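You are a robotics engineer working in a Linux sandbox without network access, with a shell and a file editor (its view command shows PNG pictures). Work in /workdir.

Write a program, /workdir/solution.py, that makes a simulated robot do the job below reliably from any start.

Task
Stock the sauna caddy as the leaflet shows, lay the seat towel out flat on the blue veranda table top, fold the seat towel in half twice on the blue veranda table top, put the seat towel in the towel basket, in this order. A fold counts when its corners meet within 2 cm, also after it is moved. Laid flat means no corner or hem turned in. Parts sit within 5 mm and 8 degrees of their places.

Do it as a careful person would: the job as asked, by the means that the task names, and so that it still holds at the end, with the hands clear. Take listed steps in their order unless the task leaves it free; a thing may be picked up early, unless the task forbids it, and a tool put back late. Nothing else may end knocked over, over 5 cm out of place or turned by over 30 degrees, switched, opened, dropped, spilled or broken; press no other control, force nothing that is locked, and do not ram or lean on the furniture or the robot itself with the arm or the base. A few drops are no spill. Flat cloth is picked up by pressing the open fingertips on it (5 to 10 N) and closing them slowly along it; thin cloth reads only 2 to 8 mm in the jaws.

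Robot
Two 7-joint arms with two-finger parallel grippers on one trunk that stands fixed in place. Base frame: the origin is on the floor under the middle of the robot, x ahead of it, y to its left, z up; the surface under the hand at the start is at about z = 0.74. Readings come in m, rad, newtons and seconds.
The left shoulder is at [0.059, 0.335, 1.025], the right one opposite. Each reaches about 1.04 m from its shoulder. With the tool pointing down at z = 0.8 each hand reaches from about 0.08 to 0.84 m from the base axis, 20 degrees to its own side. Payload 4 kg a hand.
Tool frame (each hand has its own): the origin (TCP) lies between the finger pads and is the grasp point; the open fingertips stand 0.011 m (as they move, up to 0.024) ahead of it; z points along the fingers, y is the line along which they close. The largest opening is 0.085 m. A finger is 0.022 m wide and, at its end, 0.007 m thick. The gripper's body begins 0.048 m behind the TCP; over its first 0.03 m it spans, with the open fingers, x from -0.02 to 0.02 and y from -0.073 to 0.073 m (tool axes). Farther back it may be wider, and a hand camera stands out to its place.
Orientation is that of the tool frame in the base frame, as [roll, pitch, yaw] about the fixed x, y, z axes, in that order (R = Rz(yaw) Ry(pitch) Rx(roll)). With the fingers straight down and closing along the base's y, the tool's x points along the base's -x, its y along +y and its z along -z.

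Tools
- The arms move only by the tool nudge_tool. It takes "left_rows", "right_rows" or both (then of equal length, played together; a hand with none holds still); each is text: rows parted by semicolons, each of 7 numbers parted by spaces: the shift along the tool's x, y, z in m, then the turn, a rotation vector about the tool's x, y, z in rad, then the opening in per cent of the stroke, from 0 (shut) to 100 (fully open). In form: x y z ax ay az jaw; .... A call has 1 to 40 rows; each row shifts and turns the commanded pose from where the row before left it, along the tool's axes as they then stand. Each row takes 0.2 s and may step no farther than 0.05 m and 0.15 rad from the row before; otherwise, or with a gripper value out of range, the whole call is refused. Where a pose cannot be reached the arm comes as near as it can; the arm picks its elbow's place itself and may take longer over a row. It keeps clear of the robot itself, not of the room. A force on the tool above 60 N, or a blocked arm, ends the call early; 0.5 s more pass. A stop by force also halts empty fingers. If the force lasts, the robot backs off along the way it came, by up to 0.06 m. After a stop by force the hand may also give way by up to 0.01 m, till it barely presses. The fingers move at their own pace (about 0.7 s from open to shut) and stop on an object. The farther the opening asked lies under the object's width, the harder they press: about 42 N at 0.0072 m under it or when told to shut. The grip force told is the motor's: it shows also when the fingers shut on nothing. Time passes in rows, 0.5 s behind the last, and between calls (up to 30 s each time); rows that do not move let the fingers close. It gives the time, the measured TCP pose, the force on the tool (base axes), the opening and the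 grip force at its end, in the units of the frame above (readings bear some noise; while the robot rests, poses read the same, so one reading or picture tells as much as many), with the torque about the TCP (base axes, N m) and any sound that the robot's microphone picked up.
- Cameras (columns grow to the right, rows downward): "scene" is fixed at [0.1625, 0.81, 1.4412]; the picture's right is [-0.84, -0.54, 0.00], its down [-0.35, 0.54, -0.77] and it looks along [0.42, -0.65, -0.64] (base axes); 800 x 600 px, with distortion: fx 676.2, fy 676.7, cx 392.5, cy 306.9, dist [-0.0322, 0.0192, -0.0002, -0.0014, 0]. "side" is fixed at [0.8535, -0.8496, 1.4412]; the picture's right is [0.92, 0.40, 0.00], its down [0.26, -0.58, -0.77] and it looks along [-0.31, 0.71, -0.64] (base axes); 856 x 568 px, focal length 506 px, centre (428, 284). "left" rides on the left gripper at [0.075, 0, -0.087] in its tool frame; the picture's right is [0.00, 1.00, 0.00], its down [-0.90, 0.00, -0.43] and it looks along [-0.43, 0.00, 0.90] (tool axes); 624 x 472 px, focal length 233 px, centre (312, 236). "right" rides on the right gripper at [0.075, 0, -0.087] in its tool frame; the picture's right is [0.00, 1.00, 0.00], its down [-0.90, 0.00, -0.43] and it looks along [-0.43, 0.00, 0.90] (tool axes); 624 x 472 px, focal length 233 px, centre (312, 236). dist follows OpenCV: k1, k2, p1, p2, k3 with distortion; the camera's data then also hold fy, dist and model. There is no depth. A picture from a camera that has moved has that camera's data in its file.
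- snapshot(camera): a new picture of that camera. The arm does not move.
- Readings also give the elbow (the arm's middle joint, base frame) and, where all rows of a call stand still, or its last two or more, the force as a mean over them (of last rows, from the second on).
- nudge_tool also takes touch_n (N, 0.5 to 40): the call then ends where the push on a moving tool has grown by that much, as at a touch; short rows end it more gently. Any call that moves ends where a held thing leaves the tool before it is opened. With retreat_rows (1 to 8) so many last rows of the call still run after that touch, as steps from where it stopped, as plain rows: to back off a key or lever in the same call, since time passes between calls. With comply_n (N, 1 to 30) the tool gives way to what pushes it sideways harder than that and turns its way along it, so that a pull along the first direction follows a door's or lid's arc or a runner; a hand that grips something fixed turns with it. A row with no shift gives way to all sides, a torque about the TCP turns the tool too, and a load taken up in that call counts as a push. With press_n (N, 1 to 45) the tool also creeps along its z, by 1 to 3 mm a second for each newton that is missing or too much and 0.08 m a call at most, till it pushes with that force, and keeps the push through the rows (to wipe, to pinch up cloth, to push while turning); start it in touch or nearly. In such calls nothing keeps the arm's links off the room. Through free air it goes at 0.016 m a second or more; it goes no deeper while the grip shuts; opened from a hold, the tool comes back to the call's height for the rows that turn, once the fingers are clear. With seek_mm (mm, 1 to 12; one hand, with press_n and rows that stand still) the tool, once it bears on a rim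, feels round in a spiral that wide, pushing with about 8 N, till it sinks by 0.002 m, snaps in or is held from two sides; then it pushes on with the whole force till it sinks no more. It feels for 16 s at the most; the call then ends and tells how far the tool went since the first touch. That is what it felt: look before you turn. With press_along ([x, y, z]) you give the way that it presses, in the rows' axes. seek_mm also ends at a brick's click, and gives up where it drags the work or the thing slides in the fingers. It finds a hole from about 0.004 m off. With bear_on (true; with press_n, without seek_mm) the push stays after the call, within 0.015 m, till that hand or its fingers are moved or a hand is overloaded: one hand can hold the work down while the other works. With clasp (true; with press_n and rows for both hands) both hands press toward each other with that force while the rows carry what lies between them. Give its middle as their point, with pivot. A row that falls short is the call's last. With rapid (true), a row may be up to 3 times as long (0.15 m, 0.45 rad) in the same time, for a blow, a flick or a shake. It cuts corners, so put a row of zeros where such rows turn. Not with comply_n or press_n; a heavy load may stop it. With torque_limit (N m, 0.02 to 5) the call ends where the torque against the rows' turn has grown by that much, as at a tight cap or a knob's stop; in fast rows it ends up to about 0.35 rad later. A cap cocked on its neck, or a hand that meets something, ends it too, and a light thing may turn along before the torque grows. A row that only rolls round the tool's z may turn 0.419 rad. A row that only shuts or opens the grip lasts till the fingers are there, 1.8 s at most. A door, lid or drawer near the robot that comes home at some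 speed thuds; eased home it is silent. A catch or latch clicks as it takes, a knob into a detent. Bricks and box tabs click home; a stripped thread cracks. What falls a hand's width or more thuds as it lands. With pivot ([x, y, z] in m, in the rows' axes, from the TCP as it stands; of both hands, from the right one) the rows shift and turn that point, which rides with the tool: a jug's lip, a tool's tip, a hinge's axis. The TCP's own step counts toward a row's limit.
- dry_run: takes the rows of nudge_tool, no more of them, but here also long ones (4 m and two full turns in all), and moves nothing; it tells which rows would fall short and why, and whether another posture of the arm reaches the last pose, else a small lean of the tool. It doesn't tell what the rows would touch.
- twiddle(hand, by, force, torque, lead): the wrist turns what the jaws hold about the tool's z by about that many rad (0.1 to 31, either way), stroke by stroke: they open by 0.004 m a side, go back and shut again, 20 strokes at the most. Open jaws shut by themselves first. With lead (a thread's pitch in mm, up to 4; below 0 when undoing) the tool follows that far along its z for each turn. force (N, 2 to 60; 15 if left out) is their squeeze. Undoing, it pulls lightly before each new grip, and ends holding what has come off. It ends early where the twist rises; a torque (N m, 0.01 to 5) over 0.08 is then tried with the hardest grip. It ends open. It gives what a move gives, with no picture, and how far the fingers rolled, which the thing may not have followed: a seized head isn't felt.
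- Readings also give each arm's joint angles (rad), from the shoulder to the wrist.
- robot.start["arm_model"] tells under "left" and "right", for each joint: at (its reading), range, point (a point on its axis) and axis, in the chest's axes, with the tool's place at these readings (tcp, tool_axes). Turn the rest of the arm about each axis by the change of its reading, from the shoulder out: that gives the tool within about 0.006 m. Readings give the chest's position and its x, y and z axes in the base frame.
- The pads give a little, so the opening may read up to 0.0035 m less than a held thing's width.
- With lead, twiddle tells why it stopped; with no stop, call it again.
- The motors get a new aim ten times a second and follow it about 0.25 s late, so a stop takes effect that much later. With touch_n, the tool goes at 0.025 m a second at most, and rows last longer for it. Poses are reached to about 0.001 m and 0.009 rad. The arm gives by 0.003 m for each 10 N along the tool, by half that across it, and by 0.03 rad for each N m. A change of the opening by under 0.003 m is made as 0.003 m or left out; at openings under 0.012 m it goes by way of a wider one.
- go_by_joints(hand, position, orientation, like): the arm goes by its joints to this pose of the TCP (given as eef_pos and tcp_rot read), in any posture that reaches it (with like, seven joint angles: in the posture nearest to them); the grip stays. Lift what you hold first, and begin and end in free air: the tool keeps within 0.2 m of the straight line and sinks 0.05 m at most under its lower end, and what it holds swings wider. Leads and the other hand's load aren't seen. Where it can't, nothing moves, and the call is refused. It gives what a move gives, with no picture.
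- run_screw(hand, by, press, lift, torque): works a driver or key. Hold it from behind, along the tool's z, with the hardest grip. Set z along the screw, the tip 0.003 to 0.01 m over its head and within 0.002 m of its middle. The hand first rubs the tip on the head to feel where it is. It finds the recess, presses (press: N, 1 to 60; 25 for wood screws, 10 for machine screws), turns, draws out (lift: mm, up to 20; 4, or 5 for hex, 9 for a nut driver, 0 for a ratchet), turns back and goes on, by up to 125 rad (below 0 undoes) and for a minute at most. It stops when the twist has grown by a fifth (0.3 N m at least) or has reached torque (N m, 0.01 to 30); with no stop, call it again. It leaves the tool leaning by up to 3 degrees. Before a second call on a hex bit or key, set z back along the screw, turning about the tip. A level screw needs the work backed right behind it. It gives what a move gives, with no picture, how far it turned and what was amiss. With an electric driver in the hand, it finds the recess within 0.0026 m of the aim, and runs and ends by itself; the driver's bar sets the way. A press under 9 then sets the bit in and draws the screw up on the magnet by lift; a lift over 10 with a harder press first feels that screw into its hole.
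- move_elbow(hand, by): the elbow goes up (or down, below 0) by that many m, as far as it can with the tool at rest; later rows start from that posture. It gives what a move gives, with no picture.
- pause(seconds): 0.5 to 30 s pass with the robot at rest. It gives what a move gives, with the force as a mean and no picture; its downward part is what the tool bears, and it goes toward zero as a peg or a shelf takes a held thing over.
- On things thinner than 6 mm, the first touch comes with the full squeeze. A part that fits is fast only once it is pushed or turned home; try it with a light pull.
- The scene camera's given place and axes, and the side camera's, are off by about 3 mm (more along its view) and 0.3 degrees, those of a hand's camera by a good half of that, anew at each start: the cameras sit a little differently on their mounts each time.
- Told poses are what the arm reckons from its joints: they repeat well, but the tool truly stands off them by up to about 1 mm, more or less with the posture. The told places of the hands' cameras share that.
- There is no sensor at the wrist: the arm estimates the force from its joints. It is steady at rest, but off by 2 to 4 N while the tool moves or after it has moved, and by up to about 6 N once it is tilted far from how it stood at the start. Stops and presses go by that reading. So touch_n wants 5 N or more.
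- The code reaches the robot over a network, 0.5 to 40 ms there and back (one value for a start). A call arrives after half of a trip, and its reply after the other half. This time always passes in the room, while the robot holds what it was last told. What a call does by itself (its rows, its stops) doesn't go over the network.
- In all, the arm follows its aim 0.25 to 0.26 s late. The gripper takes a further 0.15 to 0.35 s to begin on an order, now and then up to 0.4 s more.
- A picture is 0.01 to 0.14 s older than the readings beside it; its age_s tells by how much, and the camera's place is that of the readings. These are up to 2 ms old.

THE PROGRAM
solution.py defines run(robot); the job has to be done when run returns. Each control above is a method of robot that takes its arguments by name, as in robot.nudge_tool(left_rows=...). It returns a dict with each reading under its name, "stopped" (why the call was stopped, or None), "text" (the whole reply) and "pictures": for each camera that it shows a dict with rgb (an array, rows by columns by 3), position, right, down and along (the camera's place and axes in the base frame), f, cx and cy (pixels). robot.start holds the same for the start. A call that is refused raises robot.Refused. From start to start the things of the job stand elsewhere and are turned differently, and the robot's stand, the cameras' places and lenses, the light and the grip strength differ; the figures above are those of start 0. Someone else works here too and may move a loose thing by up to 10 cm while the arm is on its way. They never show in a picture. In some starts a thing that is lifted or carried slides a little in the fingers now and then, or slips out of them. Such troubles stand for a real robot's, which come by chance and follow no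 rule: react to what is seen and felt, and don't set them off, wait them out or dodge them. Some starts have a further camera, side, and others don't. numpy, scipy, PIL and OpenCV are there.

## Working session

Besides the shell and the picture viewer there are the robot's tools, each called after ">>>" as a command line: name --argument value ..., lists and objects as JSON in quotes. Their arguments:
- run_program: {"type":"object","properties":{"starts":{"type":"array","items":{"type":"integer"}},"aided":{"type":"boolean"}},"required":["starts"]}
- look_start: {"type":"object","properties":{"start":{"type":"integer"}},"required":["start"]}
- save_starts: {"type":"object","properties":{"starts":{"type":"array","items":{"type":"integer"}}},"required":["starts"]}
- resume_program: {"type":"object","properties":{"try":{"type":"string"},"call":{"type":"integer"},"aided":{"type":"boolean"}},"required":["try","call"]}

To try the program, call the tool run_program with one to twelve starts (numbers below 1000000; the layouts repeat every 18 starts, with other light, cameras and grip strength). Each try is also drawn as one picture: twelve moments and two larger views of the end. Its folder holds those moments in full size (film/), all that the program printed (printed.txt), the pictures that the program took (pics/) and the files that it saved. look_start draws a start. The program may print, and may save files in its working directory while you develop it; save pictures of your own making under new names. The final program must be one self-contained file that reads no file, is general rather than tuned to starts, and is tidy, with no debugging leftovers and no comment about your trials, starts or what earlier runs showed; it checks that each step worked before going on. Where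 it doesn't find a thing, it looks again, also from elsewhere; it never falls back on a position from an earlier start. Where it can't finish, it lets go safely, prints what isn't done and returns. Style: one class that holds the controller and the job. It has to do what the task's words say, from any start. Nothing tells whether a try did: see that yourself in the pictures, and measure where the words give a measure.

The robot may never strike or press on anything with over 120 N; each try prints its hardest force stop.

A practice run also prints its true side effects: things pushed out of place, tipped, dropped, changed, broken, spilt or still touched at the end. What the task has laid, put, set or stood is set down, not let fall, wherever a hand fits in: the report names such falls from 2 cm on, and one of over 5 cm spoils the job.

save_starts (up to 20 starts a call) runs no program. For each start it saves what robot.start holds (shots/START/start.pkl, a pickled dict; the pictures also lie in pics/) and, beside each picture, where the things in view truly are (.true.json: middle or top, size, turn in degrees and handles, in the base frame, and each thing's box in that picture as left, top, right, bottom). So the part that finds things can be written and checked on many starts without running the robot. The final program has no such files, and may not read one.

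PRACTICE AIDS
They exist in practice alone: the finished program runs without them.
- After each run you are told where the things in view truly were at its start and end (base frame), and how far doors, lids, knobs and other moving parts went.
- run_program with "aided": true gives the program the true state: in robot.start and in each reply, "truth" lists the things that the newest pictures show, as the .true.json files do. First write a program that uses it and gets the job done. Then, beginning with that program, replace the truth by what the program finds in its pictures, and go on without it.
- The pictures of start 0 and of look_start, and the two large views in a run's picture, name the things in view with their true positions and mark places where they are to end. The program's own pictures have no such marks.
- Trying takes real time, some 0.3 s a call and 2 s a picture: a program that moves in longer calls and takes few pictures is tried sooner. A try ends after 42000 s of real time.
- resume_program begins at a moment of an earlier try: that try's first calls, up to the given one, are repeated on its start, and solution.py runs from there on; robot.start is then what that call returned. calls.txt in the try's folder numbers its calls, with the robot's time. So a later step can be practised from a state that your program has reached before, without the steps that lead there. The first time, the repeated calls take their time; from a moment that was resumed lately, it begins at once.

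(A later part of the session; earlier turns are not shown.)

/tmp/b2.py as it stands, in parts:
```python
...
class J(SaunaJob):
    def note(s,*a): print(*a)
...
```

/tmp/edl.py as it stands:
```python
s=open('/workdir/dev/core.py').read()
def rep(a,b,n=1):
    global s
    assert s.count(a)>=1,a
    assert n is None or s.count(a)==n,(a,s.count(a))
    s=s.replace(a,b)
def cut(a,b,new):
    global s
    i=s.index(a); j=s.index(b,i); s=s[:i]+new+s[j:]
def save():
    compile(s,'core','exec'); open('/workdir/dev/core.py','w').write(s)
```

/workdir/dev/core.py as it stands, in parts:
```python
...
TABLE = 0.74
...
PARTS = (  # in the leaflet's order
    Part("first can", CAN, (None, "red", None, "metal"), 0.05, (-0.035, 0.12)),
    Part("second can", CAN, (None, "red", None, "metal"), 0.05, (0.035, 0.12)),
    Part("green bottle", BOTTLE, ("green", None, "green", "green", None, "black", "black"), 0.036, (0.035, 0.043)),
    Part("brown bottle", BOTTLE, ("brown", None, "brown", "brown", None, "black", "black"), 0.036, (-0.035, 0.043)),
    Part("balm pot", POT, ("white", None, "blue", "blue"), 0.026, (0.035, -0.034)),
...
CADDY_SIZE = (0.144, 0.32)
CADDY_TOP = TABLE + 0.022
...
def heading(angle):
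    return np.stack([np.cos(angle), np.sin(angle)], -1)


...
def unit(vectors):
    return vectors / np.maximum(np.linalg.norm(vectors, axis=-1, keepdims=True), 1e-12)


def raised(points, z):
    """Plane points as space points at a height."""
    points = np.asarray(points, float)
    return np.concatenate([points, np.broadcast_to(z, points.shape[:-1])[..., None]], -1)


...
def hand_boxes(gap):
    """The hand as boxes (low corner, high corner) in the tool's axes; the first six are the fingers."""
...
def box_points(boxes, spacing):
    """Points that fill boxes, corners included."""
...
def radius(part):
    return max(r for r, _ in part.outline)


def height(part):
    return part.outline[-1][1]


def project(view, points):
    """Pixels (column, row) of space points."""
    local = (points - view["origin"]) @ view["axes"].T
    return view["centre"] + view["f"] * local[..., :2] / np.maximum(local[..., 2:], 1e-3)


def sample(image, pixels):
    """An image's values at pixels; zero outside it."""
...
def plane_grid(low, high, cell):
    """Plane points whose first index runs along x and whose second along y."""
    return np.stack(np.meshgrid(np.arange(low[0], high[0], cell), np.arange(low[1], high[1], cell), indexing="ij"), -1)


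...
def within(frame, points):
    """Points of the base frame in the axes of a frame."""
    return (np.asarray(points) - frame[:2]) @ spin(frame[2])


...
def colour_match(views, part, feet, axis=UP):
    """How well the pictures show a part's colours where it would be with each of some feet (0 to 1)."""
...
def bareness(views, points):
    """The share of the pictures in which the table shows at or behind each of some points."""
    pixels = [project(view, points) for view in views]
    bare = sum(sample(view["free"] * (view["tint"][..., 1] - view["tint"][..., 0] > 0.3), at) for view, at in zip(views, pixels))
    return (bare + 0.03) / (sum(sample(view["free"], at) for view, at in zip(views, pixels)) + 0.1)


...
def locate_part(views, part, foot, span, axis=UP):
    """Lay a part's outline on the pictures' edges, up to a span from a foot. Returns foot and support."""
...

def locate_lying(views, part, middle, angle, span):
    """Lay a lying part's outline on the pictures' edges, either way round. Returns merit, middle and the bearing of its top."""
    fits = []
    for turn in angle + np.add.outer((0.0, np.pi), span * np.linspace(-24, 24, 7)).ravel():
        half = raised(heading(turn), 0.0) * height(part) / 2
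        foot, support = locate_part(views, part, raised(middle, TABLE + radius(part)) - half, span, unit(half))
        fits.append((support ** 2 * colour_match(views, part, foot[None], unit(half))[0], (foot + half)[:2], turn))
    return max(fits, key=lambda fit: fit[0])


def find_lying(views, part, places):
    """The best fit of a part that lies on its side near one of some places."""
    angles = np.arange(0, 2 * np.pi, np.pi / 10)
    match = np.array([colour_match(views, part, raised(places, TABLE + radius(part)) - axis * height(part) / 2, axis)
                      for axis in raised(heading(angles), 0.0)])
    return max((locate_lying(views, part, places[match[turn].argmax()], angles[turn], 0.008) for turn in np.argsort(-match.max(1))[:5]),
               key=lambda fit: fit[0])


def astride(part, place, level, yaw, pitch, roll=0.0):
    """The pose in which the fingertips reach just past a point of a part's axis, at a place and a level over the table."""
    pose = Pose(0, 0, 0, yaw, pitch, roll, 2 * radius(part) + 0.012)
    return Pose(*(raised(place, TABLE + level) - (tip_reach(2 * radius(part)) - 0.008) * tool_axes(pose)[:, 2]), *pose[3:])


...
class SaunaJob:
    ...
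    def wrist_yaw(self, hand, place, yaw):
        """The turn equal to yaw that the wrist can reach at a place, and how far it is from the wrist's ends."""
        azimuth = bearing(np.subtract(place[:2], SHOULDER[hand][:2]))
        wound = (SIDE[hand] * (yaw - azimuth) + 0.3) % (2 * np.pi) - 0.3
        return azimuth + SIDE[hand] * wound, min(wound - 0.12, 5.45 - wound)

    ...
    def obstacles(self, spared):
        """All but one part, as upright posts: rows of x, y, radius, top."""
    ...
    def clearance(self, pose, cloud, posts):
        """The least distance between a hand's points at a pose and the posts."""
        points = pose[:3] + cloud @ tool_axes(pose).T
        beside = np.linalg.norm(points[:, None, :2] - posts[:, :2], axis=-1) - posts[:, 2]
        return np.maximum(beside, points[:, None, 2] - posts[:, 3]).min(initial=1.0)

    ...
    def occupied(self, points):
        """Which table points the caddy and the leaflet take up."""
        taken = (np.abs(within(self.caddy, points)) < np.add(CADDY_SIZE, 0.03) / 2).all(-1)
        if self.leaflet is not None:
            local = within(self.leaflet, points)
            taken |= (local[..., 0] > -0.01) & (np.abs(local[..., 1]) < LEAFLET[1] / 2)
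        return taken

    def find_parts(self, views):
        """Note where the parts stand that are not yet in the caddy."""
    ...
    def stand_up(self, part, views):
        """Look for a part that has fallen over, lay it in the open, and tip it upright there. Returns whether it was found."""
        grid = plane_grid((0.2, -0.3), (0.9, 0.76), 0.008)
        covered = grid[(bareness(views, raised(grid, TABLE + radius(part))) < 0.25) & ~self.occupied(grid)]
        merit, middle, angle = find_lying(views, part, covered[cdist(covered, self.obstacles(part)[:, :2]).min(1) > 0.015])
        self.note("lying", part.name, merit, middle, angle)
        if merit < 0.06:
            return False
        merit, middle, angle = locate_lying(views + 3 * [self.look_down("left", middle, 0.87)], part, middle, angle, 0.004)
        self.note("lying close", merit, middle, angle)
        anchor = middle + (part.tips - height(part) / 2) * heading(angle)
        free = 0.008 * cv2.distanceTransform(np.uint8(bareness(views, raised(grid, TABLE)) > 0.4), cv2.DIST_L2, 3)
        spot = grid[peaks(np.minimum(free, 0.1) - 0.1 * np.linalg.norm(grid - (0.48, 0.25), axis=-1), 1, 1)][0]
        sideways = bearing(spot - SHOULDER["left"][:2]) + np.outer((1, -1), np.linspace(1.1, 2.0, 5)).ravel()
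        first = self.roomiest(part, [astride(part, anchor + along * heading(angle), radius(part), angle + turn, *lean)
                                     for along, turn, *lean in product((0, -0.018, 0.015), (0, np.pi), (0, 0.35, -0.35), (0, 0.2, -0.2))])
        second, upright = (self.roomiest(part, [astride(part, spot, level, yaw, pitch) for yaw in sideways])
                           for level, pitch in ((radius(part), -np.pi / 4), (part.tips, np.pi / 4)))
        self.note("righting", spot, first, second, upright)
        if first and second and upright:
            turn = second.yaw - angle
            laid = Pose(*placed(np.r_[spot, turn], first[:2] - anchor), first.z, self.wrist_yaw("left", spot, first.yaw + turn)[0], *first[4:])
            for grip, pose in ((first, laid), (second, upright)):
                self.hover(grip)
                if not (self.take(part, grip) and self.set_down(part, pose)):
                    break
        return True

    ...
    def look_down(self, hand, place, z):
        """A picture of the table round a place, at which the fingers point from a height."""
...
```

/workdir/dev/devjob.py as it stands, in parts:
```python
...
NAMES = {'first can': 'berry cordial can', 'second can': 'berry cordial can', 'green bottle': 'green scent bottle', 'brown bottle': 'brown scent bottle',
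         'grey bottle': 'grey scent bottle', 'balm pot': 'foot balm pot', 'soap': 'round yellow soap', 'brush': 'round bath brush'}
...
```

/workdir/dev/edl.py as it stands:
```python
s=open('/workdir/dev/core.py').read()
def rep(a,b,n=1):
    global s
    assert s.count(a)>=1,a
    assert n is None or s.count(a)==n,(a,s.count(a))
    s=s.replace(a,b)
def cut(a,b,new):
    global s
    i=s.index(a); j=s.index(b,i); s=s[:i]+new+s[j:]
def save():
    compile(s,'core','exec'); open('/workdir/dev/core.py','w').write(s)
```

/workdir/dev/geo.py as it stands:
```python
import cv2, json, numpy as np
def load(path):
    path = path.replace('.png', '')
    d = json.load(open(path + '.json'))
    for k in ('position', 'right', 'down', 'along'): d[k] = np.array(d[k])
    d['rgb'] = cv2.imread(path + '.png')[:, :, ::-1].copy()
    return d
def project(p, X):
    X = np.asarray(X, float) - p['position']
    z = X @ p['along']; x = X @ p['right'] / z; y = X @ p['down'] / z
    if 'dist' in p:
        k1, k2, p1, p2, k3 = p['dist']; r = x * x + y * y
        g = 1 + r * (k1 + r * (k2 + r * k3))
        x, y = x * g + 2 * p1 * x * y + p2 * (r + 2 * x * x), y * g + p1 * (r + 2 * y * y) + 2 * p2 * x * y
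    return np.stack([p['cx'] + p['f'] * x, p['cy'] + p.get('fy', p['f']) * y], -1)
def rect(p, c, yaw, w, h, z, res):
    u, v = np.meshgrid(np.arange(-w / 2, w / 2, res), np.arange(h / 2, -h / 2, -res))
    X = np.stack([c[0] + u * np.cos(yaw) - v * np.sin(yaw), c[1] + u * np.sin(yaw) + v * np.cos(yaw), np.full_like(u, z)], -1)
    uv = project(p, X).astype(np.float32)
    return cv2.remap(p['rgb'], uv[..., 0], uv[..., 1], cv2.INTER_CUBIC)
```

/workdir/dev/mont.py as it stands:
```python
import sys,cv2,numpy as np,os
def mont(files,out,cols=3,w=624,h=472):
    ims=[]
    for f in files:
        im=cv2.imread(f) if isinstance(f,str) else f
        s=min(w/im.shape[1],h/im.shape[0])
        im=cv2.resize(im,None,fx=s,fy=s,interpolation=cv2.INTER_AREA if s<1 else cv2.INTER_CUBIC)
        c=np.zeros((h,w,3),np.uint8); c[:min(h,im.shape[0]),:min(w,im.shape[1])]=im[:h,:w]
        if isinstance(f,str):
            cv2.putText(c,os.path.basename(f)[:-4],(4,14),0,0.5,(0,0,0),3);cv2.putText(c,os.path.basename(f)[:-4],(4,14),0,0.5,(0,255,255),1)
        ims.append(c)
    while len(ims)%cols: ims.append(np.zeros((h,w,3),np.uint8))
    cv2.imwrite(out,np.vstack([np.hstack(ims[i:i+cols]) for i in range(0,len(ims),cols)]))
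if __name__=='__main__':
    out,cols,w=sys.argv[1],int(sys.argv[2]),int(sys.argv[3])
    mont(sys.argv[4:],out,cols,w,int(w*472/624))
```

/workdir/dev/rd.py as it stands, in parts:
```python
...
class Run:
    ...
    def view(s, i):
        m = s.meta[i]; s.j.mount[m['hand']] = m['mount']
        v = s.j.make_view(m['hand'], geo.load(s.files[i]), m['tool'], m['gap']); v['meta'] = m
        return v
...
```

```bash
cd /workdir; cat dev/ly.py; for r in 009_start6 009_start9 011_start6 084_start32 113_start71 127_start74 127_start83 141_start99 141_start101 141_start90 141_start105; do echo == $r; grep SETBACK runs/$r/log.txt | head -4 | tr '\n' ' '; echo; done; sed -n 15,37p runs/141_start99/log.txt | cut -c1-200; cat dev/devjob.py
```

```text
from rd import *
import time, re
for name, first in (('127_start74', 13), ('127_start74', 18), ('127_start83', 24), ('127_start83', 29), ('113_start71', 24), ('113_start71', 29)):
    r = Run(name); j = r.j; j.note = lambda *a: 0
    log = open(r.d + '/log.txt').read(); f = lambda t: np.array(t.split(), float)
    j.caddy = f(re.findall(r'calibrated \[(.*?)\]', log)[-1]); j.leaflet = f(re.findall(r'leaflet \[(.*?)\]', log)[-1]); j.stocked = [PARTS[0]]
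    views = [r.view(i) for i in range(first, first + 5)]
    T = [t for m in r.meta[first:first + 5] for t in m['truth']]
    from devjob import NAMES
    j.loose = {p: np.array([t for t in T if t['name'] == NAMES[p.name]][0]['centre'][:2]) for p in PARTS[2:]}
    true = [t for t in T if t.get('tilt', 0) > 60][0]
    j.look_down = lambda h, place, z: min(views, key=lambda v: np.linalg.norm(v['origin'][:2] - place) + 1 - sample(v['free'], project(v, raised([place], TABLE)))[0])
    j.note = lambda *a: print('  ', *[np.round(x, 3) if not isinstance(x, str) and x is not None else x for x in a]); j.hover = lambda g: 0
    def take(p, g): print('   clearance', j.clearance(g, box_points(hand_boxes(g.gap), 0.008), j.obstacles(p)).round(4)); return g
    j.take = j.set_down = take
    print(name, true['centre'], np.radians(true['yaw']).round(2)); t = time.time(); j.stand_up(PARTS[1], views); print('   ', round(time.time() - t, 1), 's')
    if first in (13, 24):
        for p in (PARTS[3], PARTS[5], PARTS[7]): j.stand_up(p, views)
== 009_start6
[54 v15 t82 r115] SETBACK green bottle [70 v20 t111 r146] SETBACK green bottle [79 v24 t122 r174] SETBACK green bottle [87 v28 t139 r195] SETBACK green bottle 
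== 009_start9
[16 v6 t30 r48] SETBACK first can [27 v11 t62 r99] SETBACK first can [36 v15 t73 r121] SETBACK first can [46 v20 t103 r160] SETBACK first can 
== 011_start6
[26 v8 t50 r90] SETBACK first can [53 v17 t98 r138] SETBACK second can [65 v22 t114 r161] SETBACK second can [76 v27 t137 r188] SETBACK second can 
== 084_start32
[47 v10 t89 r160] SETBACK first can [89 v23 t165 r279] SETBACK green bottle [101 v28 t181 r313] SETBACK green bottle [112 v33 t204 r352] SETBACK green bottle 
== 113_start71
[26 v8 t67 r117] SETBACK first can [53 v17 t120 r179] SETBACK second can [72 v23 t157 r219] SETBACK second can [84 v28 t172 r247] SETBACK second can 
== 127_start74
[41 v12 t74 r166] SETBACK second can [53 v17 t97 r211] SETBACK second can [64 v22 t126 r255] SETBACK second can [75 v27 t155 r298] SETBACK second can 
== 127_start83
[26 v8 t56 r136] SETBACK first can [45 v14 t104 r207] SETBACK first can [72 v23 t160 r287] SETBACK second can [84 v28 t176 r323] SETBACK second can 
== 141_start99
[26 v8 t62 r85] SETBACK first can [40 v14 t98 r122] SETBACK first can [164 v48 t281 r303] SETBACK brush [176 v53 t300 r332] SETBACK brush 
== 141_start101
[26 v8 t47 r72] SETBACK first can [61 v18 t114 r136] SETBACK second can [203 v54 t359 r384] SETBACK brush [215 v59 t372 r407] SETBACK brush 
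== 141_start90
[29 v8 t50 r79] SETBACK first can [51 v14 t93 r123] SETBACK first can 
== 141_start105
[37 v12 t59 r87] SETBACK second can 
[38 v13 t85 r105] leaflet [0.7988 0.3268 0.014 ] 0.62 caddy [0.5262 0.3727 4.6961] 1.0
[38 v13 t85 r113] found soap [0.387  0.0315] 0.72 0.447
[38 v13 t85 r113] found first can [ 0.649  -0.0042] 0.61 0.289
[38 v13 t85 r113] found second can [0.6658 0.109 ] 0.59 0.274
[38 v13 t85 r113] found balm pot [0.6118 0.2455] 0.58 0.259
[38 v13 t85 r113] found brush [0.5825 0.1578] 0.54 0.243
[38 v13 t85 r113] found grey bottle [0.4788 0.152 ] 0.53 0.233
[38 v13 t85 r113] found green bottle [0.6853 0.256 ] 0.51 0.197
[38 v13 t85 r113] found brown bottle [0.5238 0.2518] 0.5 0.186
[40 v14 t98 r122] hover first can [ 0.649 -0.004  0.81   0.524  0.     0.     0.069] [11.3  2.6  0. ] 0.11
[40 v14 t98 r122] SETBACK first can
  [41] !! left hand out of reach, approached as far as the arm can: row 3 (row 3: joint 4 at its end (1 is at the shoulder); short by 0.007 m and 0.0 rad)
[52 v19 t114 r137] leaflet [0.8003 0.3268 0.0415] 0.62 caddy [0.5259 0.3725 4.6965] 1.0
[52 v19 t114 r146] found soap [0.3873 0.0315] 0.72 0.446
[52 v19 t114 r146] found first can [0.666 0.109] 0.6 0.285
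[52 v19 t114 r146] found balm pot [0.612  0.2455] 0.58 0.266
[52 v19 t114 r146] found second can [0.6973 0.0115] 0.58 0.246
[52 v19 t114 r146] found brush [0.5818 0.1583] 0.53 0.241
[52 v19 t114 r146] found grey bottle [0.4785 0.1523] 0.53 0.228
[52 v19 t114 r146] found green bottle [0.6858 0.256 ] 0.49 0.187
[52 v19 t114 r146] found brown bottle [0.5235 0.2515] 0.5 0.18
[54 v20 t129 r156] hover first can [0.666 0.109 0.81  1.047 0.    0.    0.069] [ 0.  -0.9  0. ] 0.54
[57 v20 t134 r160] shut 0.0504 19.3
import sys, pickle, time, json, traceback
sys.path.insert(0, '/workdir/dev')
from core import *
import core
np.set_printoptions(suppress=True, linewidth=200, precision=4)
NAMES = {'first can': 'berry cordial can', 'second can': 'berry cordial can', 'green bottle': 'green scent bottle', 'brown bottle': 'brown scent bottle',
         'grey bottle': 'grey scent bottle', 'balm pot': 'foot balm pot', 'soap': 'round yellow soap', 'brush': 'round bath brush'}

def watchdog(limit):
    """Ends a practice try that takes too long."""
    import threading, os, signal, faulthandler
    def late(*a): raise TimeoutError('watchdog')
    try:
        signal.signal(signal.SIGALRM, late); signal.alarm(int(limit))
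    except ValueError:
        pass
    t = threading.Timer(limit + 120, lambda: os._exit(3)); t.daemon = True; t.start()

class Spy:
    """Logs every call of the robot."""
    def __init__(s, robot):
        s._r = robot; s.start = robot.start; s.Refused = robot.Refused; s.n = 0; s.truth = robot.start.get('truth'); s.t = robot.start.get('t', 0)
        s.f = open('log.txt', 'w', buffering=1); s.t0 = time.time()
    def __getattr__(s, name):
        fn = getattr(s._r, name)
        def call(**kw):
            r = fn(**kw); s.n += 1
            if r.get('truth') and (name == 'snapshot' or not s.truth): s.truth = r['truth']
            s.t = r.get('t', s.t)
            if r.get('stopped') and 'as much as was asked' not in r['stopped']: print(f'  [{s.n}] STOP', r['stopped'][:200], file=s.f)
            for l in r['text'].split('\n'):
                if name != 'dry_run' and any(k in l for k in ('out of reach', 'sound', 'heard', 'thud', 'click')): print(f'  [{s.n}] !!', l[:200], file=s.f)
            return r
        return call

class Dev(SaunaJob):
    LIMIT = 3300
    def __init__(s, robot):
        s.views = []; watchdog(s.LIMIT)
        super().__init__(Spy(robot))
    def note(s, *a):
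        print(f'[{s.robot.n} v{len(s.views) - 1} t{s.robot.t:.0f} r{time.time() - s.robot.t0:.0f}]', *a, file=s.robot.f)
    def look(s, hand):
        v = super().look(hand)
        s.views.append(dict(hand=hand, tool=v['tool'], gap=s.width(hand), truth=s.robot.truth, mount=s.mount[hand].copy(), n=s.robot.n, goal=dict(s.goal),
                            tools={h: s.tool(h) for h in SIDE}, by=sys._getframe(1).f_code.co_name))
        v['index'] = len(s.views) - 1; s.save()
        return v
    def save(s):
        pickle.dump(s.views, open('views.pkl', 'wb'))
    def things(s, name):
        return [t for t in s.robot.truth if t['name'] == name] if s.robot.truth else []
```

```bash
cd /workdir; for d in runs/*; do if [ -f $d/log.txt ] && grep -q "hover first can" $d/log.txt; then awk -v d=$d '/STOCKED/{exit} /hover/{h=$0} /shut/{s=$0} /STOP/{print d; print "   " substr(h,1,100); print "   " substr(s,1,60); print "   " substr($0,1,130)}' $d/log.txt; fi; done | tail -120
```

```text
runs/006_start1
   [75 v29 t90 r103] hover brown bottle [ 0.429 -0.008  0.799  1.309  0.     0.     0.05 ] [0.4 0.8 0. 
   [79 v30 t96 r108] shut 0.0336 20.4
     [80] STOP stopped in row 3 (left hand): the held thing left the tool; the commanded pose is now the measured one
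runs/006_start13
   [112 v43 t131 r147] hover grey bottle [0.321 0.067 0.799 1.702 0.    0.    0.05 ] [ 0.9 -0.2  0. ] 0
   [116 v44 t137 r152] shut 0.0333 19.3
     [117] STOP stopped in row 3 (left hand): the held thing left the tool; the commanded pose is now the measured one
runs/009_start6
   [49 v15 t73 r107] hover green bottle [0.667 0.126 0.799 1.833 0.    0.    0.05 ] [-0.4 -0.2  0. ] 0.
   [52 v15 t79 r112] shut 0.0331 21.7
     [53] STOP stopped in row 3 (left hand): the held thing left the tool; the commanded pose is now the measured one
runs/009_start6
   [65 v20 t103 r139] hover green bottle [0.679 0.124 0.799 0.524 0.    0.    0.05 ] [-1.   0.1  0. ] 0
   [68 v20 t109 r144] shut 0.0337 21.3
     [69] STOP stopped in row 3 (left hand): the held thing left the tool; the commanded pose is now the measured one
runs/011_start6
   [21 v8 t43 r84] hover first can [0.476 0.237 0.81  1.963 0.    0.    0.069] [ 0.  -0.5  0. ] 0.56
   [24 v8 t48 r88] shut 0.05 17.6
     [25] STOP stopped in row 3 (left hand): the held thing left the tool; the commanded pose is now the measured one
runs/056_start15
   [96 v28 t136 r149] hover grey bottle [0.456 0.065 0.799 1.44  0.    0.    0.05 ] [0.5 0.1 0. ] 0.42
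   [99 v28 t141 r153] shut 0.0335 19.0
     [100] STOP stopped in row 3 (left hand): the held thing left the tool; the commanded pose is now the measured one
runs/084_start27
   [96 v30 t154 r266] hover balm pot [0.613 0.244 0.788 1.963 0.    0.    0.058] [-0.2  0.3  0. ] 0.56
   [99 v30 t160 r272] shut 0.0403 18.3
     [100] STOP stopped in row 3 (left hand): the held thing left the tool; the commanded pose is now the measured one
runs/093_start51
   [97 v28 t132 r212] hover grey bottle [0.457 0.066 0.799 1.44  0.    0.    0.05 ] [-0.5 -0.2  0. ] 0.
   [100 v28 t139 r220] shut 0.0336 17.3
     [101] STOP stopped in row 3 (left hand): the held thing left the tool; the commanded pose is now the measured one
runs/113_start68
   [112 v32 t161 r226] hover soap [0.371 0.153 0.783 0.916 0.    0.    0.062] [ 0.  -0.5  0. ] 0.69
   [115 v32 t168 r231] shut 0.0448 19.3
     [117] STOP stopped in row 6 (left hand): the held thing left the tool; the commanded pose is now the measured one
runs/113_start71
   [20 v8 t57 r108] hover first can [0.657 0.353 0.81  3.665 0.    0.    0.069] [-0.2  0.   0. ] 0.57
   [23 v8 t63 r113] shut 0.0507 20.6
     [25] STOP stopped in row 3 (left hand): the held thing left the tool; the commanded pose is now the measured one
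runs/127_start74
   [36 v12 t67 r158] hover second can [0.546 0.035 0.81  3.796 0.    0.    0.069] [0.8 0.3 0. ] 0.51
   [39 v12 t72 r163] shut 0.0507 16.5
     [40] STOP stopped in row 3 (left hand): the held thing left the tool; the commanded pose is now the measured one
runs/127_start83
   [21 v8 t48 r128] hover first can [0.59  0.212 0.81  2.094 0.    0.    0.069] [-0.4  0.3  0. ] 0.56
   [24 v8 t54 r133] shut 0.0508 19.5
     [25] STOP stopped in row 3 (left hand): the held thing left the tool; the commanded pose is now the measured one
runs/127_start83
   [40 v14 t96 r199] hover first can [ 0.641 -0.006  0.81   0.524  0.     0.     0.069] [-1.2  0.3  0. 
   [43 v14 t102 r204] shut 0.0508 20.0
     [44] STOP stopped in row 3 (left hand): the held thing left the tool; the commanded pose is now the measured one
runs/141_start101
   [21 v8 t39 r67] hover first can [ 0.64  -0.006  0.81   3.403  0.     0.     0.069] [-0.2  0.1  0. ] 
   [24 v8 t44 r70] shut 0.0504 19.7
     [25] STOP stopped in row 3 (left hand): the held thing left the tool; the commanded pose is now the measured one
runs/141_start101
   [55 v18 t104 r128] hover second can [0.59  0.212 0.81  0.785 0.    0.    0.069] [0.3 0.3 0. ] 0.51
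   [58 v18 t110 r132] shut 0.0508 19.3
     [60] STOP stopped in row 5 (left hand): the held thing left the tool; the commanded pose is now the measured one
runs/141_start101
   [197 v54 t348 r375] hover brush [0.481 0.18  0.783 0.785 0.    0.    0.064] [0.3 2.  0. ] 0.45
   [200 v54 t354 r379] shut 0.0472 23.2
     [202] STOP stopped in row 5 (left hand): the held thing left the tool; the commanded pose is now the measured one
runs/141_start99
   [21 v8 t54 r79] hover first can [0.667 0.104 0.81  3.534 0.    0.    0.069] [0.6 0.6 0. ] 0.56
   [24 v8 t59 r83] shut 0.0504 19.2
     [25] STOP stopped in row 3 (left hand): the held thing left the tool; the commanded pose is now the measured one
runs/141_start99
   [159 v48 t272 r296] hover brush [0.582 0.158 0.783 2.356 0.    0.    0.064] [0.6 0.8 0. ] 0.51
   [162 v48 t279 r301] shut 0.0468 19.5
     [163] STOP stopped in row 3 (left hand): the held thing left the tool; the commanded pose is now the measured one
```

```bash
cd /workdir/dev; cat > ly.py <<'E'
from rd import *
import time, re
from devjob import NAMES
CASES = (('141_start99', 49, 7), ('141_start99', 54, 7), ('141_start101', 55, 7), ('141_start101', 60, 7), ('141_start101', 19, 1), ('127_start74', 13, 1), ('127_start83', 24, 1), ('113_start71', 24, 1), ('084_start32', 24, 2))
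def one(case):
    name, first, k = case; out = []
    r = Run(name); j = r.j; j.note = lambda *a: 0
    log = open(r.d + '/log.txt').read(); f = lambda t: np.array(t.split(), float)
    j.caddy = f(re.findall(r'calibrated \[(.*?)\]', log)[-1]); j.leaflet = f(re.findall(r'leaflet \[(.*?)\]', log)[-1]); j.stocked = list(PARTS[:k])
    views = [r.view(i) for i in range(first, first + 5)]
    T = [t for m in r.meta[first:first + 5] for t in m['truth']]
    j.find_parts(views)
    true = [t for t in T if t.get('tilt', 0) > 60][:1]
    j.look_down = lambda h, place, z: min(views, key=lambda v: np.linalg.norm(v['origin'][:2] - place) + 1 - sample(v['free'], project(v, raised([place], TABLE)))[0])
    j.note = lambda *a: out.append(' '.join(['  '] + [str(np.round(x, 3)) if not isinstance(x, str) and x is not None else str(x) for x in a])); j.hover = lambda g: 0
    def take(p, g): out.append('   clearance %.4f' % j.clearance(g, box_points(hand_boxes(g.gap), 0.008), j.obstacles(p))); return g
    j.take = j.set_down = take
    out.append(f'{name} {true} found {[p.name for p in j.loose]}'); t = time.time(); j.stand_up(PARTS[k], views); out.append('   %.1f s' % (time.time() - t))
    return '\n'.join(out)
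if __name__ == '__main__':
    from multiprocessing import Pool
    for o in Pool(4).imap(one, CASES): print(o)
E
nproc; time python3 ly.py
```

```text
2
141_start99 [{'name': 'round bath brush', 'centre': [0.51, 0.203, 0.763], 'size': [0.048, 0.048, 0.066], 'yaw': 48.0, 'tilt': 94, 'foot_top_z': [0.73, 0.796]}] found []
   lying brush 0.007 [ 0.505 -0.277] 2.705
   32.9 s
141_start99 [{'name': 'round bath brush', 'centre': [0.51, 0.203, 0.763], 'size': [0.048, 0.048, 0.066], 'yaw': 48.0, 'tilt': 94, 'foot_top_z': [0.73, 0.796]}] found []
   lying brush 0.031 [ 0.399 -0.294] 4.776
   33.3 s
141_start101 [{'name': 'round bath brush', 'centre': [0.571, 0.186, 0.763], 'size': [0.048, 0.048, 0.066], 'yaw': -143.0, 'tilt': 94, 'foot_top_z': [0.727, 0.799]}] found []
   lying brush 0.034 [ 0.455 -0.304] 7.732
   32.7 s
141_start101 [{'name': 'round bath brush', 'centre': [0.571, 0.186, 0.763], 'size': [0.048, 0.048, 0.066], 'yaw': -143.0, 'tilt': 94, 'foot_top_z': [0.727, 0.799]}] found []
   lying brush 0.037 [ 0.473 -0.309] 9.175
   30.4 s
141_start101 [{'name': 'berry cordial can', 'centre': [0.505, 0.248, 0.765], 'size': [0.053, 0.053, 0.092], 'yaw': -121.0, 'tilt': 91, 'foot_top_z': [0.729, 0.802]}] found ['soap', 'grey bottle', 'brush', 'green bottle', 'balm pot', 'brown bottle']
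   lying second can 0.102 [0.503 0.248] 2.577
   lying close 0.14 [0.504 0.249] 2.545
   righting [0.368 0.268] [0.516 0.243 0.779 2.545 0.    0.2   0.065] [ 0.37   0.276  0.775  1.336 -0.785  0.     0.065] [0.37  0.277 0.799 4.519 0.785 0.    0.065]
   clearance -0.0022
   clearance -0.0035
   clearance 0.0248
   clearance 0.0204
   26.3 s
127_start74 [{'name': 'berry cordial can', 'centre': [0.601, -0.017, 0.766], 'size': [0.053, 0.053, 0.092], 'yaw': -52.0, 'tilt': 91, 'foot_top_z': [0.738, 0.793]}] found ['soap', 'balm pot', 'brush', 'grey bottle', 'green bottle', 'brown bottle']
   lying second can 0.106 [ 0.602 -0.019] 5.527
   lying close 0.09 [ 0.601 -0.018] 5.527
   righting [0.48  0.252] [ 0.604 -0.021  0.779  2.385  0.     0.     0.065] [ 0.485  0.259  0.775  0.905 -0.785  0.     0.065] [0.476 0.244 0.799 1.13  0.785 0.    0.065]
   clearance 0.0464
   clearance 0.0552
   clearance 0.0330
   clearance 0.0254
   27.0 s
127_start83 [{'name': 'berry cordial can', 'centre': [0.516, 0.194, 0.766], 'size': [0.053, 0.053, 0.092], 'yaw': 111.0, 'tilt': 91, 'foot_top_z': [0.729, 0.802]}] found ['soap', 'grey bottle', 'green bottle', 'brown bottle', 'brush']
   lying second can 0.161 [0.515 0.195] 3.456
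   lying close 0.186 [0.515 0.195] 3.456
   righting [0.64  0.276] [0.528 0.199 0.779 0.314 0.    0.    0.065] [ 0.643  0.284  0.775  1.224 -0.785  0.     0.065] [0.641 0.267 0.799 1.674 0.785 0.    0.065]
   clearance -0.0025
   clearance 0.0371
   clearance 0.0197
   clearance 0.0146
   23.3 s
113_start71 [{'name': 'berry cordial can', 'centre': [0.7, 0.327, 0.766], 'size': [0.053, 0.053, 0.092], 'yaw': 41.0, 'tilt': 91, 'foot_top_z': [0.727, 0.804]}] found ['soap', 'brush', 'balm pot', 'grey bottle', 'green bottle', 'brown bottle']
   lying second can 0.123 [0.701 0.326] 5.405
   lying close 0.114 [0.7   0.326] 5.437
   righting [0.528 0.34 ] [ 0.689  0.335  0.779  2.295  0.    -0.2    0.065] [ 0.532  0.348  0.775  1.111 -0.785  0.     0.065] [0.532 0.348 0.799 4.294 0.785 0.    0.065]
   clearance 0.0138
   clearance 0.0251
   clearance 0.0200
   clearance 0.0325
   23.3 smultiprocessing.pool.RemoteTraceback: 
"""
Traceback (most recent call last):
  File "/workdir/dev/ly.py", line 10, in one
    views = [r.view(i) for i in range(first, first + 5)]
             ~~~~~~^^^
  File "/workdir/dev/rd.py", line 20, in view
    v = s.j.make_view(m['hand'], geo.load(s.files[i]), m['tool'], m['gap']); v['meta'] = m
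                                          ~~~~~~~^^^
IndexError: list index out of range
"""

The above exception was the direct cause of the following exception:

Traceback (most recent call last):
  File "/workdir/dev/ly.py", line 22, in <module>
    for o in Pool(4).imap(one, CASES): print(o)
             ~~~~~~~~~~~~^^^^^^^^^^^^
IndexError: list index out of range

real	1m27.501s
user	2m42.848s
sys	0m2.458s
```

```bash
cd /workdir/dev; grep -h " after " ../runs/1[234]*/log.txt | awk '{print $NF}' | sort -n | head -5 | tr '\n' ' '; cat > e_.py <<'E'
from edl import *
cut('def locate_lying(', 'def astride(', '''def locate_lying(views, part, middle, angle, span):
    """Lay a lying part's outline on the pictures' edges, either way round. Returns merit, middle and the bearing of its top."""
    fits = []
    for turn in angle + np.add.outer((0.0, np.pi), span * np.linspace(-24, 24, 5)).ravel():
        half = raised(heading(turn), 0.0) * height(part) / 2
        foot, support = locate_part(views, part, middle - half, span, unit(half))
        fits.append((support ** 2 * colour_match(views, part, foot[None], unit(half))[0], foot + half, turn))
    return max(fits, key=lambda fit: fit[0])


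def find_lying(views, part, middles):
    """The best fit of a part that lies on its side with its middle near one of some points."""
    angles = np.arange(0, 2 * np.pi, np.pi / 8)
    match = np.array([colour_match(views, part, middles - axis * height(part) / 2, axis) for axis in raised(heading(angles), 0.0)])
    match, fits = np.maximum(*np.split(match, 2)), []
    for turns in (4, 3, 2):
        near = np.linalg.norm(middles - middles[match.max(0).argmax()], axis=1) < 0.04
        fits += [locate_lying(views, part, middles[np.argmax(match[turn] * near)], angles[turn], 0.008)
                 for turn in np.argsort(-np.max(match * near, axis=1))[:turns]]
        match[:, near] = 0
    return max(fits, key=lambda fit: fit[0])


''')
cut('        grid = plane_grid((0.2, -0.3), (0.9, 0.76), 0.008)', '        free = 0.008 * cv2', '''        grid = plane_grid((0.2, -0.45), (0.9, 0.76), 0.008)
        bare = bareness(views, raised(grid, TABLE + radius(part)))
        broad = cv2.morphologyEx(np.uint8(bare < 0.35), cv2.MORPH_OPEN, cv2.getStructuringElement(cv2.MORPH_ELLIPSE, (17, 17))) > 0
        apart = cdist(grid.reshape(-1, 2), self.obstacles(part)[:, :2]).min(1).reshape(bare.shape) > 0.015
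        on_table = (bare < 0.25) & ~broad & ~self.occupied(grid)
        on_caddy = np.all(np.abs(within(self.caddy, grid)) < np.divide(CADDY_SIZE, 2), axis=-1)
        for places, floor in ((on_table, TABLE), (on_caddy, CADDY_TOP - 0.002)):
            merit, middle, angle = find_lying(views, part, raised(grid[places & apart], floor + radius(part)))
            self.note("lying", part.name, merit, middle, angle)
            if merit > 0.06:
                break
        else:
            return False
        merit, middle, angle = locate_lying(views + 3 * [self.look_down("left", middle[:2], middle[2] + 0.11)], part, middle, angle, 0.004)
        self.note("lying close", merit, middle, angle)
        anchor = middle[:2] + (part.tips - height(part) / 2) * heading(angle)
''')
rep('astride(part, anchor + along * heading(angle), radius(part), angle + turn', 'astride(part, anchor + along * heading(angle), middle[2] - TABLE, angle + turn')
rep('first[:2] - anchor), first.z, self.wrist_yaw("left", spot, first.yaw + turn)[0], *first[4:])', 'first[:2] - anchor), first.z + TABLE - floor,\n                        self.wrist_yaw("left", spot, first.yaw + turn)[0], *first[4:])')
save()
E
python3 e_.py; sed -i "s/, ('084_start32', 24, 2))/)/; s/Pool(4)/Pool(2)/" ly.py; time python3 ly.py
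```

```text
0.36 0.37 0.39 0.39 0.4 141_start99 [{'name': 'round bath brush', 'centre': [0.51, 0.203, 0.763], 'size': [0.048, 0.048, 0.066], 'yaw': 48.0, 'tilt': 94, 'foot_top_z': [0.73, 0.796]}] found []
   lying brush 0.134 [0.509 0.204 0.764] 2.653
   lying close 0.141 [0.509 0.204 0.764] 2.605
   righting [0.424 0.126] [0.519 0.198 0.777 2.605 0.    0.    0.06 ] [ 0.432  0.131  0.773  0.579 -0.785  0.     0.06 ] [0.416 0.121 0.771 0.579 0.785 0.    0.06 ]
   clearance 0.0365
   clearance 0.1059
   clearance 0.0642
   clearance 0.1261
   20.2 s
141_start99 [{'name': 'round bath brush', 'centre': [0.51, 0.203, 0.763], 'size': [0.048, 0.048, 0.066], 'yaw': 48.0, 'tilt': 94, 'foot_top_z': [0.73, 0.796]}] found []
   lying brush 0.126 [0.509 0.204 0.764] 2.653
   lying close 0.116 [0.509 0.204 0.764] 2.605
   righting [0.424 0.126] [0.518 0.198 0.777 2.605 0.    0.    0.06 ] [ 0.432  0.131  0.773  0.579 -0.785  0.     0.06 ] [0.416 0.121 0.771 0.579 0.785 0.    0.06 ]
   clearance 0.0365
   clearance 0.1059
   clearance 0.0642
   clearance 0.1261
   19.7 s
141_start101 [{'name': 'round bath brush', 'centre': [0.571, 0.186, 0.763], 'size': [0.048, 0.048, 0.066], 'yaw': -143.0, 'tilt': 94, 'foot_top_z': [0.727, 0.799]}] found []
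   lying brush 0.08 [0.569 0.189 0.764] 2.155
   lying close 0.13 [0.569 0.188 0.764] 2.251
   righting [0.464 0.246] [0.576 0.179 0.777 2.251 0.    0.    0.06 ] [ 0.47   0.253  0.773  0.883 -0.785  0.     0.06 ] [0.458 0.239 0.771 0.883 0.785 0.    0.06 ]
   clearance 0.0795
   clearance 0.0522
   clearance 0.0159
   clearance 0.0709
   21.1 s
141_start101 [{'name': 'round bath brush', 'centre': [0.571, 0.186, 0.763], 'size': [0.048, 0.048, 0.066], 'yaw': -143.0, 'tilt': 94, 'foot_top_z': [0.727, 0.799]}] found []
   lying brush 0.142 [0.569 0.188 0.764] 2.26
   lying close 0.147 [0.569 0.188 0.764] 2.26
   righting [0.464 0.246] [0.577 0.179 0.777 2.26  0.    0.    0.06 ] [ 0.47   0.253  0.773  0.883 -0.785  0.     0.06 ] [0.458 0.239 0.771 0.883 0.785 0.    0.06 ]
   clearance 0.0795
   clearance 0.0522
   clearance 0.0159
   clearance 0.0709
   20.9 s
141_start101 [{'name': 'berry cordial can', 'centre': [0.505, 0.248, 0.765], 'size': [0.053, 0.053, 0.092], 'yaw': -121.0, 'tilt': 91, 'foot_top_z': [0.729, 0.802]}] found ['soap', 'grey bottle', 'brush', 'green bottle', 'balm pot', 'brown bottle']
   lying second can 0.107 [0.503 0.248 0.766] 2.557
   lying close 0.139 [0.504 0.249 0.766] 2.557
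   righting [0.368 0.27 ] [0.517 0.243 0.779 2.557 0.    0.2   0.065] [ 0.37   0.278  0.775  1.342 -0.785  0.     0.065] [0.371 0.278 0.799 4.3   0.785 0.    0.065]
   clearance -0.0022
   clearance -0.0035
   clearance 0.0269
   clearance 0.0179
   10.0 s
127_start74 [{'name': 'berry cordial can', 'centre': [0.601, -0.017, 0.766], 'size': [0.053, 0.053, 0.092], 'yaw': -52.0, 'tilt': 91, 'foot_top_z': [0.738, 0.793]}] found ['soap', 'balm pot', 'brush', 'grey bottle', 'green bottle', 'brown bottle']
   lying second can 0.109 [ 0.601 -0.019  0.766] 5.498
   lying close 0.088 [ 0.601 -0.019  0.766] 5.498
   righting [0.48  0.246] [ 0.604 -0.022  0.779  2.356  0.     0.     0.065] [ 0.485  0.253  0.775  0.891 -0.785  0.     0.065] [0.476 0.238 0.799 1.116 0.785 0.    0.065]
   clearance 0.0464
   clearance 0.0606
   clearance 0.0382
   clearance 0.0243
   12.7 s
127_start83 [{'name': 'berry cordial can', 'centre': [0.516, 0.194, 0.766], 'size': [0.053, 0.053, 0.092], 'yaw': 111.0, 'tilt': 91, 'foot_top_z': [0.729, 0.802]}] found ['soap', 'grey bottle', 'green bottle', 'brown bottle', 'brush']
   lying second can 0.101 [0.515 0.196 0.766] 3.334
   lying close 0.179 [0.515 0.195 0.766] 3.43
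   righting [0.376 0.27 ] [ 0.527  0.201  0.779  0.288  0.    -0.2    0.065] [ 0.376  0.279  0.775  1.572 -0.785  0.     0.065] [0.371 0.263 0.799 0.897 0.785 0.    0.065]
   clearance 0.0013
   clearance -0.0031
   clearance 0.0238
   clearance 0.0168
   13.3 s
113_start71 [{'name': 'berry cordial can', 'centre': [0.7, 0.327, 0.766], 'size': [0.053, 0.053, 0.092], 'yaw': 41.0, 'tilt': 91, 'foot_top_z': [0.727, 0.804]}] found ['soap', 'brush', 'balm pot', 'grey bottle', 'green bottle', 'brown bottle']
   lying second can 0.123 [0.701 0.326 0.766] 5.402
   lying close 0.114 [0.7   0.327 0.766] 5.45
   righting [0.544 0.334] [ 0.689  0.335  0.779  2.308  0.    -0.2    0.065] [ 0.548  0.342  0.775  1.098 -0.785  0.     0.065] [0.548 0.342 0.799 4.281 0.785 0.    0.065]
   clearance 0.0143
   clearance 0.0275
   clearance 0.0308
   clearance 0.0385
   9.6 s
real	1m32.217s
user	2m57.116s
sys	0m2.465s
```

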